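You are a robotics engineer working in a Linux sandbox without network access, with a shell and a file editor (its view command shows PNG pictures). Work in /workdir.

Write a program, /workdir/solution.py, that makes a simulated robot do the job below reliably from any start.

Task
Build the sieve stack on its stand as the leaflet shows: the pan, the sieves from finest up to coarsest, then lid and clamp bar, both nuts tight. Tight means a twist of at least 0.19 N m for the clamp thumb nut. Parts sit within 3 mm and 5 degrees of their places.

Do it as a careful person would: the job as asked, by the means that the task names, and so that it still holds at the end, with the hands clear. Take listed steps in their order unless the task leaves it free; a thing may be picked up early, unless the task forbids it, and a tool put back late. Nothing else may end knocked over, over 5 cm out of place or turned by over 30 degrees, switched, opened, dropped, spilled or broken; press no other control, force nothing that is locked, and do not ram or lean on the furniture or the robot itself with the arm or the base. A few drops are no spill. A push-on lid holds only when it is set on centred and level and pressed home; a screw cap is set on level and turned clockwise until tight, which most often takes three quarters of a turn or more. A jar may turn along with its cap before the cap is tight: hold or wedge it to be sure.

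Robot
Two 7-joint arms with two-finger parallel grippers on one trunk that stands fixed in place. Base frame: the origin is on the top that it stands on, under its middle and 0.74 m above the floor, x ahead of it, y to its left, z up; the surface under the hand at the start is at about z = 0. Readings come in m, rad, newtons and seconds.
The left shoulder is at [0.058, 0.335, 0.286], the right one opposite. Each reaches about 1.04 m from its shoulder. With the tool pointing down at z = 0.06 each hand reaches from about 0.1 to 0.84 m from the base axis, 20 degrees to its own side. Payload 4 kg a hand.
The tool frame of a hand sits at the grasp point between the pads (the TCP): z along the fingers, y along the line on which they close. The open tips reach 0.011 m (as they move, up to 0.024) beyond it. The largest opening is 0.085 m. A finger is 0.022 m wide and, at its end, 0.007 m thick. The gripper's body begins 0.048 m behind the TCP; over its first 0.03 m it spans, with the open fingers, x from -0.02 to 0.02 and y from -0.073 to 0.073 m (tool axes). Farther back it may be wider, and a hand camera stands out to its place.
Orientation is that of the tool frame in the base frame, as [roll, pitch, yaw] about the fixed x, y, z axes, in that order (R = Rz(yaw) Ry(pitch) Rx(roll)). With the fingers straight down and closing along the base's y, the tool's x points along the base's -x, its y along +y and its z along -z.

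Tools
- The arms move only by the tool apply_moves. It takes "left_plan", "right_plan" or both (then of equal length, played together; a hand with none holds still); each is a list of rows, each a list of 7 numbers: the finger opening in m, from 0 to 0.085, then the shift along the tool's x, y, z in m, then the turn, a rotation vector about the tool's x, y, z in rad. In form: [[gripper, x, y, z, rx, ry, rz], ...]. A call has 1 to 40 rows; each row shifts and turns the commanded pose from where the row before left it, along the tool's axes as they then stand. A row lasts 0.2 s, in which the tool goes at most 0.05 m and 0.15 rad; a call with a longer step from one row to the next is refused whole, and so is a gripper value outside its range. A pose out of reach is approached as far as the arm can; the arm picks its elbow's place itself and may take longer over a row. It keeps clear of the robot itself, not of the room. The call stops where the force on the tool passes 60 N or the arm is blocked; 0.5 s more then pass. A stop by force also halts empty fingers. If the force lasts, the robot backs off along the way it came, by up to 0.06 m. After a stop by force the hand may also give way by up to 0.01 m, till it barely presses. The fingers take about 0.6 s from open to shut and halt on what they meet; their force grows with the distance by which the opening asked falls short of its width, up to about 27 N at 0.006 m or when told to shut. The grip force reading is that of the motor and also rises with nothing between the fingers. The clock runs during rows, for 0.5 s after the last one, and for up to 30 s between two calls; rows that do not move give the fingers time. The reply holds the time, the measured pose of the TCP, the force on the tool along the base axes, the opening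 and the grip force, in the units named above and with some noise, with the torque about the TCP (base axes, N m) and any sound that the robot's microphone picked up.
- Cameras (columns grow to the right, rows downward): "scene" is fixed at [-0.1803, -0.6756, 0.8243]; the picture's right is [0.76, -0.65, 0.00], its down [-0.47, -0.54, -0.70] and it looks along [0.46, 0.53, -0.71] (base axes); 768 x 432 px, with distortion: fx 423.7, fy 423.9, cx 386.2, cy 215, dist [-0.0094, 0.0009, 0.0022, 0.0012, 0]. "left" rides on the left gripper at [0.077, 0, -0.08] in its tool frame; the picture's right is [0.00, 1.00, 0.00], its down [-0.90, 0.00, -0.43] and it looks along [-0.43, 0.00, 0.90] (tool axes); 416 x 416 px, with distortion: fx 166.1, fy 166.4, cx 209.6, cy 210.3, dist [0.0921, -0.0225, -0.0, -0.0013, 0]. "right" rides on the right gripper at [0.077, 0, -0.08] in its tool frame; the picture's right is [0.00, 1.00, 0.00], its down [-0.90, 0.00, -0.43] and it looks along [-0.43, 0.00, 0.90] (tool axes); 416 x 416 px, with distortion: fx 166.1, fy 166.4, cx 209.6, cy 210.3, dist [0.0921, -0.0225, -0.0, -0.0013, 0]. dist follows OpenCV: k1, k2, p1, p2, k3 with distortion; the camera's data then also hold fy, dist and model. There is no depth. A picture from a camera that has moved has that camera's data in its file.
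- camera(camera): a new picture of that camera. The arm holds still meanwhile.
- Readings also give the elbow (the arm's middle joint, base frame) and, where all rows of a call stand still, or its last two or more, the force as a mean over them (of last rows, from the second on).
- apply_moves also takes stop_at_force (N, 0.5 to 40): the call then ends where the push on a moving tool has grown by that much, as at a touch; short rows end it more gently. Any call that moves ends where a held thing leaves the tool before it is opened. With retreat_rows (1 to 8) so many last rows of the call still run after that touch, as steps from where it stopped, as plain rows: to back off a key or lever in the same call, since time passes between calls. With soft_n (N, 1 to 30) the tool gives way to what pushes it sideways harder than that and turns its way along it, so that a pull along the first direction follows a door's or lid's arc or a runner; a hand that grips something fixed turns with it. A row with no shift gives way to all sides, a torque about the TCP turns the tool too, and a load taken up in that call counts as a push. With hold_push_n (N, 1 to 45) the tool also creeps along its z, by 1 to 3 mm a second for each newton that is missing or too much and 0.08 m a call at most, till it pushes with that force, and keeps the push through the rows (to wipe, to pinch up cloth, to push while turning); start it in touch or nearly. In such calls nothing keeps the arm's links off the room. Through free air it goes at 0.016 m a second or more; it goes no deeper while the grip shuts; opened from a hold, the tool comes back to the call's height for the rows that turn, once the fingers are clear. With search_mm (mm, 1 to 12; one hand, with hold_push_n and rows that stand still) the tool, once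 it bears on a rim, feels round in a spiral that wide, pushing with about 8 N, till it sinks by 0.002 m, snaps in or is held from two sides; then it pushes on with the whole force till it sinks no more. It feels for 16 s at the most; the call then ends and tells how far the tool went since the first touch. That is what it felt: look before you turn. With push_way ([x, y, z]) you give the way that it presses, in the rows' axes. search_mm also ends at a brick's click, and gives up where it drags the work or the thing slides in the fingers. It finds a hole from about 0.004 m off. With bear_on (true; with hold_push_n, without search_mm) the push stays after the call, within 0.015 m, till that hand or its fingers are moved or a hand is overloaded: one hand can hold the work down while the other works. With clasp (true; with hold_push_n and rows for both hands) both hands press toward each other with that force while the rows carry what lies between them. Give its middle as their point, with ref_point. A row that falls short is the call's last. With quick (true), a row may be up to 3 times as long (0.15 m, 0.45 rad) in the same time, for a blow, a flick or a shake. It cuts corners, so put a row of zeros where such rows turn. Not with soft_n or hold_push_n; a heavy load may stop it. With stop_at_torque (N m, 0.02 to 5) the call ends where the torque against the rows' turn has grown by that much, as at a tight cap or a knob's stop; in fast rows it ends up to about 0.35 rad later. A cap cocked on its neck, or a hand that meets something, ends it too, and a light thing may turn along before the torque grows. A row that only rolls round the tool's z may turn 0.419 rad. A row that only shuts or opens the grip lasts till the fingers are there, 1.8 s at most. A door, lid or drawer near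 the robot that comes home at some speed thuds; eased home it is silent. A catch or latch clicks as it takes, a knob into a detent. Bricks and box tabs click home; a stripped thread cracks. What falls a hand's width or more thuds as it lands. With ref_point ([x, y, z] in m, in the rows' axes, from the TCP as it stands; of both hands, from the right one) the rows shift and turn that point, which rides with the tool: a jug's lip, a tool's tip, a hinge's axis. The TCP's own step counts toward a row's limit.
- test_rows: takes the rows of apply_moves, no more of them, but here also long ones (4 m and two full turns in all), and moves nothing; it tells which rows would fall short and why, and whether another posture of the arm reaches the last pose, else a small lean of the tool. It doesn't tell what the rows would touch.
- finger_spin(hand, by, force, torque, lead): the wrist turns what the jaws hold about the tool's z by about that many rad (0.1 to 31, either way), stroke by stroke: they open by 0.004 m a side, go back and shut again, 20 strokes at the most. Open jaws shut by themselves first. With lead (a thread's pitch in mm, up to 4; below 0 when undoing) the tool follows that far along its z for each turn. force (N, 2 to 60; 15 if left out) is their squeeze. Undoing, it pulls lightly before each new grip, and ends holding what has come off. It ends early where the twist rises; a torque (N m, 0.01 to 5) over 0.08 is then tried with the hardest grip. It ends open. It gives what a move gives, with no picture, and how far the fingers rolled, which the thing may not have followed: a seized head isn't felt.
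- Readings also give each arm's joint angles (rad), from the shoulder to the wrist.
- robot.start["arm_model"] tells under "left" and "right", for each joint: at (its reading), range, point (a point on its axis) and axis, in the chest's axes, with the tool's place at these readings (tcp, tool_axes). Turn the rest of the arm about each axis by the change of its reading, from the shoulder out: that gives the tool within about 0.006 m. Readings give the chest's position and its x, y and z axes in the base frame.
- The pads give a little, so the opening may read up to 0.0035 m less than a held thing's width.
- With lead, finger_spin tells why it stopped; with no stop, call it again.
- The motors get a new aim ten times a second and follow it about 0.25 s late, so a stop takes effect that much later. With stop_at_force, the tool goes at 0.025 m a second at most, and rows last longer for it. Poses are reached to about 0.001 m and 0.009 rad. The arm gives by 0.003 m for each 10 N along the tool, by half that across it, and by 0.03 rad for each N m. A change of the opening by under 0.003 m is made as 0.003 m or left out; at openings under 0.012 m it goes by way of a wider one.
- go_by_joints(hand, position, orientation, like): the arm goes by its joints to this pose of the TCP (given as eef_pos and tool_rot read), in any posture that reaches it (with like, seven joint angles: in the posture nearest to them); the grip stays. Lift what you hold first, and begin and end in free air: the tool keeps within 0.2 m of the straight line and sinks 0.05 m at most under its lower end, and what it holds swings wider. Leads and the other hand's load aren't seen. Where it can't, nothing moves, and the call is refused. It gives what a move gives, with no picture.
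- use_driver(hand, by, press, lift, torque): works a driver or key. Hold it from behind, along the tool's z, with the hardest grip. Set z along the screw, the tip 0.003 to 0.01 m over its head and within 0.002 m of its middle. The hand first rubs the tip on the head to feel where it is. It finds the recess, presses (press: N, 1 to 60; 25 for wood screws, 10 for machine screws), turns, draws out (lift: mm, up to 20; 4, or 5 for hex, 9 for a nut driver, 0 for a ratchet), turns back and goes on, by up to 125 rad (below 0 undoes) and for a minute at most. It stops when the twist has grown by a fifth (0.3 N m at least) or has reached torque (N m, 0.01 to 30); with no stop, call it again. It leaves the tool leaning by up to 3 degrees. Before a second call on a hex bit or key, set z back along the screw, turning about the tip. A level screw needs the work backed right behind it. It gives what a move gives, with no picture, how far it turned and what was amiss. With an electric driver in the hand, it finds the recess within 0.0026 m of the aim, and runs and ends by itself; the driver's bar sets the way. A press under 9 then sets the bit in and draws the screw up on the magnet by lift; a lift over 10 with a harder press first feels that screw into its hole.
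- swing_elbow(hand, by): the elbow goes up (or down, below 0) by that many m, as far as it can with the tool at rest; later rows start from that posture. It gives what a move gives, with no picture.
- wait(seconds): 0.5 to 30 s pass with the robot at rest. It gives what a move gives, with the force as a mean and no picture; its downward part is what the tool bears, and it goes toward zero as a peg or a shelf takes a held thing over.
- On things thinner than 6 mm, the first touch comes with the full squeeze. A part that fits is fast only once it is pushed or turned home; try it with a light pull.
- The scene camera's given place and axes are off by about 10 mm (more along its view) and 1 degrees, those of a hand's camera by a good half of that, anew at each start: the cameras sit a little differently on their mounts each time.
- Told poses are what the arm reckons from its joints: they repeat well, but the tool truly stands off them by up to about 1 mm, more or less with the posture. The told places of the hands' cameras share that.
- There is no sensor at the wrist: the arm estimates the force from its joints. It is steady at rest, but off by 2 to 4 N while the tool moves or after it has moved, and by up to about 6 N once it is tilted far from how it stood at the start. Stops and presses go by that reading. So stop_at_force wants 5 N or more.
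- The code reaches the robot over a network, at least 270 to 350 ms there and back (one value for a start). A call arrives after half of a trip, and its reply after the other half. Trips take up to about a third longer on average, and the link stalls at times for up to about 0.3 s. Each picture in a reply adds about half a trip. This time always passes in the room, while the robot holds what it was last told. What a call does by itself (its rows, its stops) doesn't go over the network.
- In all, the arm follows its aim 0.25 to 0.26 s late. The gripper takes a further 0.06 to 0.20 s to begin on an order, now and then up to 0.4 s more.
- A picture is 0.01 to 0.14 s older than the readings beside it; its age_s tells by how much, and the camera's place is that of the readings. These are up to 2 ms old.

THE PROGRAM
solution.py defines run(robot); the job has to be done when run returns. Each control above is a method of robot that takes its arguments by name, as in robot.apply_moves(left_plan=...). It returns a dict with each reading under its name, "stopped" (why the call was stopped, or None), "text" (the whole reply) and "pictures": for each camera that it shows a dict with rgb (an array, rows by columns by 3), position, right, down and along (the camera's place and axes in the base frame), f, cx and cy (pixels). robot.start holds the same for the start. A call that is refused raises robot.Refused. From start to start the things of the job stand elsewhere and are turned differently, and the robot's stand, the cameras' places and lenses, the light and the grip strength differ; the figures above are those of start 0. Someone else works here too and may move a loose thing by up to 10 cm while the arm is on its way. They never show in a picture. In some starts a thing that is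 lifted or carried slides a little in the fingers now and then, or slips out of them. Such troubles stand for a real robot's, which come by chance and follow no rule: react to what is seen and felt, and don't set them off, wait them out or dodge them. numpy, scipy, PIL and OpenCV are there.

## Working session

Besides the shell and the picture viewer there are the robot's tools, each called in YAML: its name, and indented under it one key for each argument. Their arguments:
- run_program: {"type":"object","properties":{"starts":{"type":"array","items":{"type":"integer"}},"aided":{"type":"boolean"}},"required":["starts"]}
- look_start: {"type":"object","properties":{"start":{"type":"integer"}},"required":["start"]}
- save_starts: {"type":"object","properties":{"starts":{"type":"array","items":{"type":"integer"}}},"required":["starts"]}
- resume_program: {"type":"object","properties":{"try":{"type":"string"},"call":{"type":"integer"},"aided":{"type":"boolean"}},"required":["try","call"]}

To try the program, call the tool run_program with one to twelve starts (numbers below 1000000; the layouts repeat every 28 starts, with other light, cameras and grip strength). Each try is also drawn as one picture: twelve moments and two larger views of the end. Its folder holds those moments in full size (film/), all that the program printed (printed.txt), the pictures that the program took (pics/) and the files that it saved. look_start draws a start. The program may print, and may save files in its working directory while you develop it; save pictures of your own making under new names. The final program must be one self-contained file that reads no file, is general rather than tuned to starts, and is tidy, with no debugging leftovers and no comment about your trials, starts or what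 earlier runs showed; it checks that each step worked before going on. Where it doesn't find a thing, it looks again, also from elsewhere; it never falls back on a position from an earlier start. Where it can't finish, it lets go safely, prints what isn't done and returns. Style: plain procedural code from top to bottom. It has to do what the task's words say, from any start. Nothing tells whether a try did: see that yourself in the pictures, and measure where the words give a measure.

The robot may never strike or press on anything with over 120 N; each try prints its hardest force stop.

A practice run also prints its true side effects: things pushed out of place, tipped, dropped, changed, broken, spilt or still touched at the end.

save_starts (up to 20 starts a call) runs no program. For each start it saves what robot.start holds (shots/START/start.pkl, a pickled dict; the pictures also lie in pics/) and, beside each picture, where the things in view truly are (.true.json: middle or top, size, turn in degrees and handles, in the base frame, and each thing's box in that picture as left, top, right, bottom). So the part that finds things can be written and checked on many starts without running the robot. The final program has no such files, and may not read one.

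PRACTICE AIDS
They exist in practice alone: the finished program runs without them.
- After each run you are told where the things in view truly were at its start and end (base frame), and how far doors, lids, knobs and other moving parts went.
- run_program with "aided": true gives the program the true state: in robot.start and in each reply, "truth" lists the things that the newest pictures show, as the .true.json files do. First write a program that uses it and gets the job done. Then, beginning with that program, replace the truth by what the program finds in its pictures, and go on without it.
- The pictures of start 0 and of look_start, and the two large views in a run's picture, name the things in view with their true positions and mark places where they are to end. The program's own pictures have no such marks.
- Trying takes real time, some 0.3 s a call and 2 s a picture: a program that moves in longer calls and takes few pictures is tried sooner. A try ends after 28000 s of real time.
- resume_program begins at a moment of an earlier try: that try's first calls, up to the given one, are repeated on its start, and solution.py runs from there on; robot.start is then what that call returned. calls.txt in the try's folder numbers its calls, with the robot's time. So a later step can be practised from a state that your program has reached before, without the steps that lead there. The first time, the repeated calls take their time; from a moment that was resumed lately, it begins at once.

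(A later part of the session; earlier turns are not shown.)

```bash
cd /workdir; ls; cat build.sh; wc -l dev/*.py
```

```text
build.sh
dev
dev_bak3
dev_bak4
pics
runs
shots
solution.py
start0
tmp
#!/bin/bash
cd /workdir; cat dev/p1_model.py dev/p2_see.py dev/p3_find.py dev/p4_grasp.py dev/p5_task.py > tmp/clean.py
if [ "$1" = final ]; then cp tmp/clean.py solution.py; else cat tmp/clean.py dev/aid.py $2 > solution.py; fi
python -m pyflakes tmp/clean.py 2>/dev/null; wc -l tmp/clean.py
   88 dev/aid.py
   82 dev/aid0.py
   42 dev/aid1.py
   29 dev/ex2.py
   20 dev/ex3.py
    9 dev/ex4.py
   28 dev/ex5.py
  106 dev/exlib.py
  387 dev/p1_model.py
  150 dev/p2_see.py
  378 dev/p3_find.py
   90 dev/p4_grasp.py
  580 dev/p5_task.py
   32 dev/vis0.py
 2021 total
```

```bash
cd /workdir; cat dev/p1_model.py
```

```text
"""Builds the sieve stack on its stand: pan, sieves from fine to coarse, lid, clamp bar and both nuts."""
import cv2
import numpy as np
from scipy.ndimage import distance_transform_edt, gaussian_filter1d, map_coordinates
from scipy.optimize import least_squares, linear_sum_assignment
from scipy.sparse.csgraph import dijkstra
from scipy.spatial.transform import Rotation

# ------------------------------------------------------------------ the parts (m)

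SIEVES = ["purple", "yellow", "blue", "orange", "black", "green", "white", "red"]  # leaflet: finest first
RINGS = ["pan"] + SIEVES
NUTS = ["first nut", "second nut"]
ORDER = RINGS + ["lid", "bar"] + NUTS

RING_OUT, RING_IN, RING_TOP, RING_STEP = 0.053, 0.050, 0.027, 0.020
PLATE_TOP, SEAT_TOP, SEAT_OUT, SEAT_IN = 0.014, 0.018, 0.058, 0.051
ROD_SPAN, ROD_TOP, THREAD_TOP, THREAD_PITCH = 0.088, 0.234, 0.222, 0.00125
LID_TOP, BAR_TOP, NUT_TOP, NUT_OUT = 0.010, 0.012, 0.016, 0.013
TWIST, LEAST_TWIST = 0.3, 0.22  # N m, with a reserve over the 0.19 asked for
TALL = 0.27  # height assumed for whatever else stands on the table

# Outline of each kind as a prism: half length, half width, corner radius, height.
OUTLINE = {"ring": (0, 0, RING_OUT, RING_TOP), "lid": (0, 0, RING_OUT, 0.032), "nut": (0, 0, NUT_OUT, NUT_TOP),
           "bar": (0.104, 0.018, 0, BAR_TOP), "stand": (0.105, 0.07, 0, SEAT_TOP)}

# ------------------------------------------------------------------ the robot (m, rad)

HANDS = ("left", "right")
SHOULDER = {"left": np.array([0.06, 0.33, 0.2858]), "right": np.array([0.06, -0.33, 0.2858])}
SIGNS = {"left": np.array([-1, 1, 1, 1, 1, 1, 1.0]), "right": np.array([1, 1, -1, 1, -1, 1, -1.0])}
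UPPER_ARM, FOREARM, WRIST_TO_TCP = 0.4208, 0.3143, 0.3095
JOINT_LOW = np.array([-2.85, -2.05, -2.8, 0.3, -2.8, -1.95, -2.65])  # ranges, less a reserve
JOINT_HIGH = np.array([2.85, 2.05, 2.8, 2.47, 2.8, 1.97, 2.65])
JOINT_COST = np.array([1, 1, 0.6, 0.8, 0.5, 0.6, 0.25])
PARKED = np.array([0, -0.12, 0, 0.95, 0, 1.45, 0])
FINGER_TIP = 0.024
UP = np.array([0, 0, 1.0])

# Spheres (x, y, z, radius) that cover the hand in its tool frame, and the trunk in the base frame.
PALM = np.array([[0, 0, -0.075, 0.03], [0, 0, -0.105, 0.04], [0, 0, -0.14, 0.04], [0, 0, -0.175, 0.045],
                 [0, 0, -0.215, 0.048], [0, 0, -0.26, 0.052], [-0.036, 0, -0.10, 0.025], [0.055, 0, -0.10, 0.02],
                 [0.082, 0, -0.097, 0.025], [0.052, 0.028, -0.152, 0.022], [0.052, -0.028, -0.152, 0.022]])
MAST = np.array([[-0.16 * t, 0, 0.1 + 0.62 * t, 0.028] for t in np.linspace(0, 1, 22)]
                + [[-0.16, 0, 0.77, 0.04], [-0.12, 0, 0.84, 0.09]])
# Prisms: x, y, yaw, half length, half width, corner radius, bottom, top.
TRUNK = [[-0.016, 0, 0, 0.096, 0.033, 0, 0.07, 0.112], [0, 0, 0, 0, 0, 0.046, 0, 0.08]]

# ------------------------------------------------------------------ the map of the table

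CELL = 0.0025
GRID = np.stack(np.meshgrid(np.arange(-0.5, 1.3, CELL), np.arange(-1.0, 1.0, CELL)), -1).astype(np.float32)

state = {}   # the robot, its last readings, the camera corrections and the map
things = {}  # name -> kind, pos (middle of the underside), yaw
rng = np.random.default_rng(1)


# ------------------------------------------------------------------ kinematics

def turn(axis, angle):
    """Rotation matrices about one coordinate axis."""
    i, j = (axis + 1) % 3, (axis + 2) % 3
    rot = np.zeros(np.shape(angle) + (3, 3))
    rot[..., axis, axis] = 1
    rot[..., i, i] = rot[..., j, j] = np.cos(angle)
    rot[..., j, i] = np.sin(angle)
    rot[..., i, j] = -np.sin(angle)
    return rot


def wrap(angle, period=2 * np.pi):
    return (angle + period / 2) % period - period / 2


def norm(vectors):
    return np.sqrt(np.einsum("...i,...i", vectors, vectors))


def yaw_of(axes):
    return np.arctan2(axes[1, 0], axes[0, 0])


def pointing_down(yaw, lean=0.0):
    """Tool axes with the camera's side toward yaw, leaning about the closing line."""
    return turn(2, yaw) @ turn(0, np.pi) @ turn(1, lean)


def forward(hand, joints):
    """Elbow, wrist, TCP and tool axes for joint angles."""
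    q = np.moveaxis(joints * SIGNS[hand], -1, 0)
    rot = turn(2, q[0]) @ turn(1, q[1])
    elbow = SHOULDER[hand] + UPPER_ARM * rot[..., 2]
    rot = rot @ turn(2, q[2]) @ turn(1, q[3])
    wrist = elbow + FOREARM * rot[..., 2]
    rot = rot @ turn(2, q[4]) @ turn(1, q[5]) @ turn(2, q[6] + np.pi)
    return elbow, wrist, wrist + WRIST_TO_TCP * rot[..., 2], rot


def inverse(hand, pos, rot, swivel):
    """Joint angles for tool poses, the elbow swung from upright by swivel; NaN where out of reach."""
    reach = pos - WRIST_TO_TCP * rot[..., 2] - SHOULDER[hand]
    length = norm(reach)[..., None]
    way = reach / length
    above = UP - way[..., 2:] * way
    above /= norm(above)[..., None]
    along = np.minimum((length ** 2 + UPPER_ARM ** 2 - FOREARM ** 2) / (2 * length), UPPER_ARM)
    swivel = np.asarray(swivel)[..., None]
    elbow = along * way + np.sqrt(UPPER_ARM ** 2 - along ** 2) * (np.cos(swivel) * above
                                                                 + np.sin(swivel) * np.cross(above, way))
    ahead = np.where(np.einsum("...i,...i", elbow[..., :2], way[..., :2]) < 0, -1, 1)
    q1 = np.arctan2(ahead * elbow[..., 1], ahead * elbow[..., 0])
    q2 = ahead * np.arccos(elbow[..., 2] / UPPER_ARM)
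    frame = turn(2, q1) @ turn(1, q2)
    fore = np.einsum("...ji,...j->...i", frame, reach - elbow)
    q3 = np.arctan2(fore[..., 1], fore[..., 0])
    q4 = np.arccos(np.clip((length[..., 0] ** 2 - UPPER_ARM ** 2 - FOREARM ** 2) / (2 * UPPER_ARM * FOREARM), -1, 1))
    rest = np.swapaxes(frame @ turn(2, q3) @ turn(1, q4), -1, -2) @ rot
    q5, q6 = np.arctan2(rest[..., 1, 2], rest[..., 0, 2]), np.arccos(np.clip(rest[..., 2, 2], -1, 1))
    joints = np.stack([q1, q2, q3, q4, q5, q6, np.arctan2(-rest[..., 2, 1], rest[..., 2, 0])], -1) * SIGNS[hand]
    joints[((joints < JOINT_LOW) | (joints > JOINT_HIGH)).any(-1)] = np.nan
    return joints


def reading(hand, name):
    return np.array(state["reading"][f"{hand}_{name}"], float)


def read_pose(hand):
    return reading(hand, "eef_pos"), Rotation.from_euler("xyz", reading(hand, "tool_rot")).as_matrix()


def tool_pose(hand):
    """Where the tool is: by the camera's place if it hasn't moved since a picture, else by the readings."""
    return state["pictured"].get(hand) or read_pose(hand)


def posture(hand):
    """The arm's joint angles, trimmed so that the simple arm model gives the measured tool pose."""
    joints = reading(hand, "joint angles")
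    pos, rot = tool_pose(hand)
    for _ in range(3):
        _, _, trial_pos, trial_rot = forward(hand, joints + np.vstack([np.zeros(7), 1e-4 * np.eye(7)]))
        miss = np.hstack([trial_pos - pos, 0.3 * Rotation.from_matrix(trial_rot @ rot.T).as_rotvec()])
        joints = joints - np.linalg.lstsq((miss[1:] - miss[0]).T / 1e-4, miss[0], rcond=0.02)[0]
    return joints


# ------------------------------------------------------------------ free space

def hand_spheres(opening):
    """Spheres over the hand in its tool frame."""
    half, tip = opening / 2, FINGER_TIP - 0.007
    finger = np.array([[0.005, half + 0.003, tip, 0.007], [-0.005, half + 0.003, tip, 0.007],
                       [0, half + 0.006, -0.005, 0.014], [0, 0.7 * half + 0.022, -0.026, 0.018],
                       [0, 0.25 * half + 0.044, -0.05, 0.021], [0, 0.048, -0.076, 0.024]])
    return np.vstack([finger, finger * [1, -1, 1, 1], PALM])


def load_spheres(kind, offset, axes):
    """Spheres over a held part that lies at offset and axes in the tool frame."""
    if kind == "bar":
        local, radius = np.linspace([-0.09, 0, 0.006], [0.09, 0, 0.006], 9), 0.021
    elif kind == "nut":
        local, radius = np.array([[0, 0, 0.008]]), 0.014
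    else:
        local, radius = turn(2, np.arange(12) * np.pi / 6) @ [0.04, 0, 0.0135], 0.017
    return np.c_[offset + local @ axes.T, np.full(len(local), radius)]


def arm_spheres(hand, joints, in_tool):
    """Centres and radii of spheres over the arm, followed by those given in the tool frame."""
    elbow, wrist, pos, rot = (part[..., None, :] for part in forward(hand, joints))
    links = [SHOULDER[hand] + (elbow - SHOULDER[hand]) * np.linspace(0.25, 1, 7)[:, None],
             elbow + (wrist - elbow) * np.linspace(1 / 6, 1, 6)[:, None],
             pos + np.swapaxes(rot[..., 0, :] @ in_tool[:, :3].T, -1, -2)]
    return np.concatenate(links, -2), np.r_[np.full(13, 0.058), in_tool[:, 3]]


def rod_places():
    stand = things["stand"]
    return [stand["pos"] + turn(2, stand["yaw"]) @ [side * ROD_SPAN, 0, 0] for side in (1, -1)]


def prisms(leave_out=()):
    """The known things, the rods and the robot's fixed parts as prisms."""
    rows = [[*thing["pos"][:2], thing["yaw"], *OUTLINE[thing["kind"]][:3], 0,
             thing["pos"][2] + OUTLINE[thing["kind"]][3]] for name, thing in things.items() if name not in leave_out]
    if "stand" in things and "rods" not in leave_out:
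        rows += [[*rod[:2], 0, 0, 0, 0.005, 0, ROD_TOP] for rod in rod_places()]
    return np.array(rows + TRUNK + [[*SHOULDER[hand][:2], 0, 0, 0, 0.062, 0, 0.35] for hand in HANDS])


def solid_distance(beside, above):
    """Distance to an upright solid from the level and the vertical distance to it; negative within it."""
    return np.hypot(np.maximum(beside, 0), np.maximum(above, 0)) + np.minimum(np.maximum(beside, above), 0)


def prism_distance(points, rows):
    """Distance from each point to each prism."""
    x, y, yaw, half_x, half_y, radius, bottom, top = rows.T
    dx, dy, z = points[..., :1] - x, points[..., 1:2] - y, points[..., 2:]
    level = np.hypot(np.maximum(abs(dx * np.cos(yaw) + dy * np.sin(yaw)) - half_x, 0),
                     np.maximum(abs(dy * np.cos(yaw) - dx * np.sin(yaw)) - half_y, 0)) - radius
    return solid_distance(level, np.maximum(z - top, bottom - z))


def map_value(layer, points):
    cells = np.clip(np.rint((points[..., :2] - GRID[0, 0]) / CELL).astype(int), 0, np.array(GRID.shape[1::-1]) - 1)
    return layer[cells[..., 1], cells[..., 0]]


def clearance(hand, joints, in_tool, leave_out=(), low=False):
    """Least gap between the arm and anything else, per posture. With low, the fingertips may be at the table."""
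    gaps = np.full(len(joints), -1.0)
    valid = ~np.isnan(joints).any(1)
    centres, radii = arm_spheres(hand, joints[valid], in_tool)
    other = HANDS[hand == "left"]
    others, other_radii = arm_spheres(other, reading(other, "joint angles"), hand_spheres(0.085))
    solid = prism_distance(centres, prisms(leave_out))
    solid[:, :4, -2:] = 1
    gap = solid.min(-1)
    balls = np.vstack([MAST, np.c_[others, other_radii + 0.03]])
    squared = norm(centres)[..., None] ** 2 - 2 * centres @ balls[:, :3].T + norm(balls[:, :3]) ** 2
    gap = np.minimum(gap, (np.sqrt(abs(squared)) - balls[:, 3]).min(-1))
    gap[:, 13:] = np.minimum(gap[:, 13:], (norm(centres[:, 13:, None] - centres[:, None, :5]) - 0.058).min(-1))
    gap = np.minimum(gap, solid_distance(map_value(state["to_tall"], centres), centres[..., 2] - TALL))
    gap[:, 4:] = np.minimum(gap, map_value(state["to_bounds"], centres))[:, 4:]
    gap = np.minimum(gap, centres[..., 2] + (0.03 if low else -0.02))
    gaps[valid] = (gap - radii).min(-1)
    return gaps


# ------------------------------------------------------------------ moving

def tool_shape(hand):
    """Spheres over the hand as it is now, with what it holds."""
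    spheres = hand_spheres(max(state["opening"][hand], float(reading(hand, "gripper_width"))))
    held = state["held"]
    if held and held["hand"] == hand:
        spheres = np.vstack([spheres, load_spheres(held["kind"], held["offset"], held["axes"])])
    return spheres


def random_postures(hand, count, heights, lean):
    """Postures all round the shoulder with the tool pointing down, within ranges of height and lean."""
    bearing, radius = rng.uniform(-2.7, 2.7, count), rng.uniform(0.15, 0.75, count)
    pos = np.c_[SHOULDER[hand][:2] + radius[:, None] * np.c_[np.cos(bearing), np.sin(bearing)],
                rng.uniform(*heights, count)]
    rot = pointing_down(rng.uniform(-np.pi, np.pi, count), rng.uniform(*lean, count))
    joints = inverse(hand, pos, rot, rng.normal(0, 0.15, count))
    return joints[~np.isnan(joints).any(1)]


def joint_line(start, end):
    return np.linspace(start, end, int(norm((end - start) * JOINT_COST) / 0.03) + 3)


def shortest_route(hand, nodes, margin):
    """The shortest chain of free joint moves from the first posture to the second, by way of the others."""
    shape = tool_shape(hand)
    room = clearance(hand, nodes, shape)
    keep = (room > margin) | (np.arange(len(nodes)) < 2)
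    nodes, room = nodes[keep][:260], np.minimum(room[keep][:260], margin) - 0.002
    cost = norm((nodes[:, None] - nodes) * JOINT_COST) + 0.1
    if state["held"]:
        height = forward(hand, nodes)[2][:, 2]
        cost *= 1 + 3 * (height[:, None] + height)
    free = set()
    for _ in range(500):
        total, before = dijkstra(cost, indices=0, return_predecessors=True)
        if np.isinf(total[1]):
            break
        route = [1]
        while route[0]:
            route.insert(0, before[route[0]])
        for a, b in zip(route, route[1:]):
            if (a, b) not in free:
                line = joint_line(nodes[a], nodes[b])
                if any(clearance(hand, part, shape).min() < min(room[a], room[b]) for part in (line[1::5], line)):
                    cost[a, b] = cost[b, a] = 0
                    break
                free.add((a, b))
        else:
            return nodes[route]
    return None


def grow_route(hand, ends, margin):
    """Grows a tree of free joint moves from either end till the two meet. Returns the postures on that way."""
    shape, trees = tool_shape(hand), [[ends[:1]], [ends[1:]]]
    far_aims = random_postures(hand, 2000, (0.09, 0.55), (-0.3, 0.3))
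    for count in range(1200):
        own, other = trees[count % 2], trees[1 - count % 2]
        close_aim = (own[rng.integers(len(own))][-1] + rng.normal(0, 0.2, 7)).clip(JOINT_LOW, JOINT_HIGH)
        aim = close_aim if rng.random() < 0.5 else rng.choice(far_aims)
        for tree in (own, other):
            branch = tree[np.argmin(norm((np.array([one[-1] for one in tree]) - aim) * JOINT_COST))]
            line = joint_line(branch[-1], aim)[:None if tree is other else 20]
            room = clearance(hand, line, shape)
            reached = np.flatnonzero(np.logical_and.accumulate(room > min(room[0], margin) - 0.001) & (room > margin))
            if not reached.any():
                break
            aim = line[reached[-1]]
            tree.append(np.vstack([branch, aim]))
            if tree is other and reached[-1] == len(line) - 1:
                return np.vstack([own[-1][1:], other[-1][1:-1]])
    return ends[:0]


def find_route(hand, goal):
    """Postures from the present one to goal, with free straight joint moves between them; None if there are none."""
    ends = np.array([posture(hand), goal])
    _, _, pos, rot = forward(hand, ends)
    raised = [inverse(hand, pos + height * UP, rot, 0.0) for height in (0.04, 0.08, 0.14, 0.2, 0.26)]
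    drawn_in = [ends + part * (np.array([0, -0.15, 0, 1.6, 0, 1.7, 0]) - ends) * [0, 1, 0, 1, 0, 1, 0]
                for part in (0.3, 0.6, 1)]
    for count, margin, grow in ((150, 0.015, False), (1200, 0.015, False), (60, 0.015, True), (60, 0.009, True)):
        extra = random_postures(hand, count, (0.09, 0.55), (0, 0))
        extra[:, 6] = rng.uniform(ends[:, 6].min() - 0.6, ends[:, 6].max() + 0.6, len(extra)).clip(-2.6, 2.6)
        grown = grow_route(hand, ends, margin) if grow else ends[:0]
        route = shortest_route(hand, np.vstack([ends, grown, *raised, *drawn_in, extra]), margin)
        if route is not None:
            return route
    return None


def command(control, **arguments):
    """Calls one of the robot's controls and keeps its readings. Returns why it stopped early, if it did."""
    try:
        state["reading"] = getattr(state["robot"], control)(**arguments)
    except state["robot"].Refused as refusal:
        raise RuntimeError(f"{control} was refused: {refusal}")
    state["pictured"] = {}
    return state["reading"]["stopped"]


def check_hold(hand):
    held = state["held"]
    if held and held["hand"] == hand and reading(hand, "gripper_width") < 0.4 * held["width"]:
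        raise RuntimeError(f"the {held['name']} slipped out of the fingers")


def travel(hand, goal):
    """Brings the arm to the goal posture, around everything that is known."""
    route = find_route(hand, goal)
    if route is None:
        raise RuntimeError(f"no free way for the {hand} arm")
    for start, end in zip(route, route[1:]):
        steps = int(np.ceil(abs((end - start) * [1, 1, 1, 1, 1, 1, 0.4]).max() / 0.6))
        for joints in np.linspace(start, end, steps + 1)[1:]:
            _, _, pos, rot = forward(hand, joints)
            stop = command("go_by_joints", hand=hand, position=pos.tolist(), like=joints.tolist(),
                           orientation=Rotation.from_matrix(rot).as_euler("xyz").tolist())
            check_hold(hand)
            if stop:
                raise RuntimeError(f"the {hand} arm was stopped: {stop}")


def move(hand, pos, rot=None, step=0.03, **options):
    """Moves the tool on a straight line. Returns why it stopped early, if it did."""
    start_pos, axes = tool_pose(hand)
    spin = np.zeros(3) if rot is None else Rotation.from_matrix(axes.T @ rot).as_rotvec()
    count = min(38, int(max(norm(pos - start_pos) / step, norm(spin) / 0.1)) + 1)
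    rows = []
    for _ in range(count):
        rows.append([state["opening"][hand], *((pos - start_pos) @ axes / count).tolist(), *(spin / count).tolist()])
        axes = axes @ Rotation.from_rotvec(spin / count).as_matrix()
    stop = command("apply_moves", **{f"{hand}_plan": rows}, **options)
    check_hold(hand)
    return stop


def rise(hand, height):
    move(hand, tool_pose(hand)[0] + height * UP)


def set_fingers(hand, opening):
    """Opens or shuts the fingers. Returns the width at which they halt."""
    state["opening"][hand] = opening
    command("apply_moves", **{f"{hand}_plan": [[opening, 0, 0, 0, 0, 0, 0]]})
    return float(reading(hand, "gripper_width"))


def park(hand):
    if abs(reading(hand, "joint angles") - PARKED).max() > 0.15:
        travel(hand, PARKED)
```

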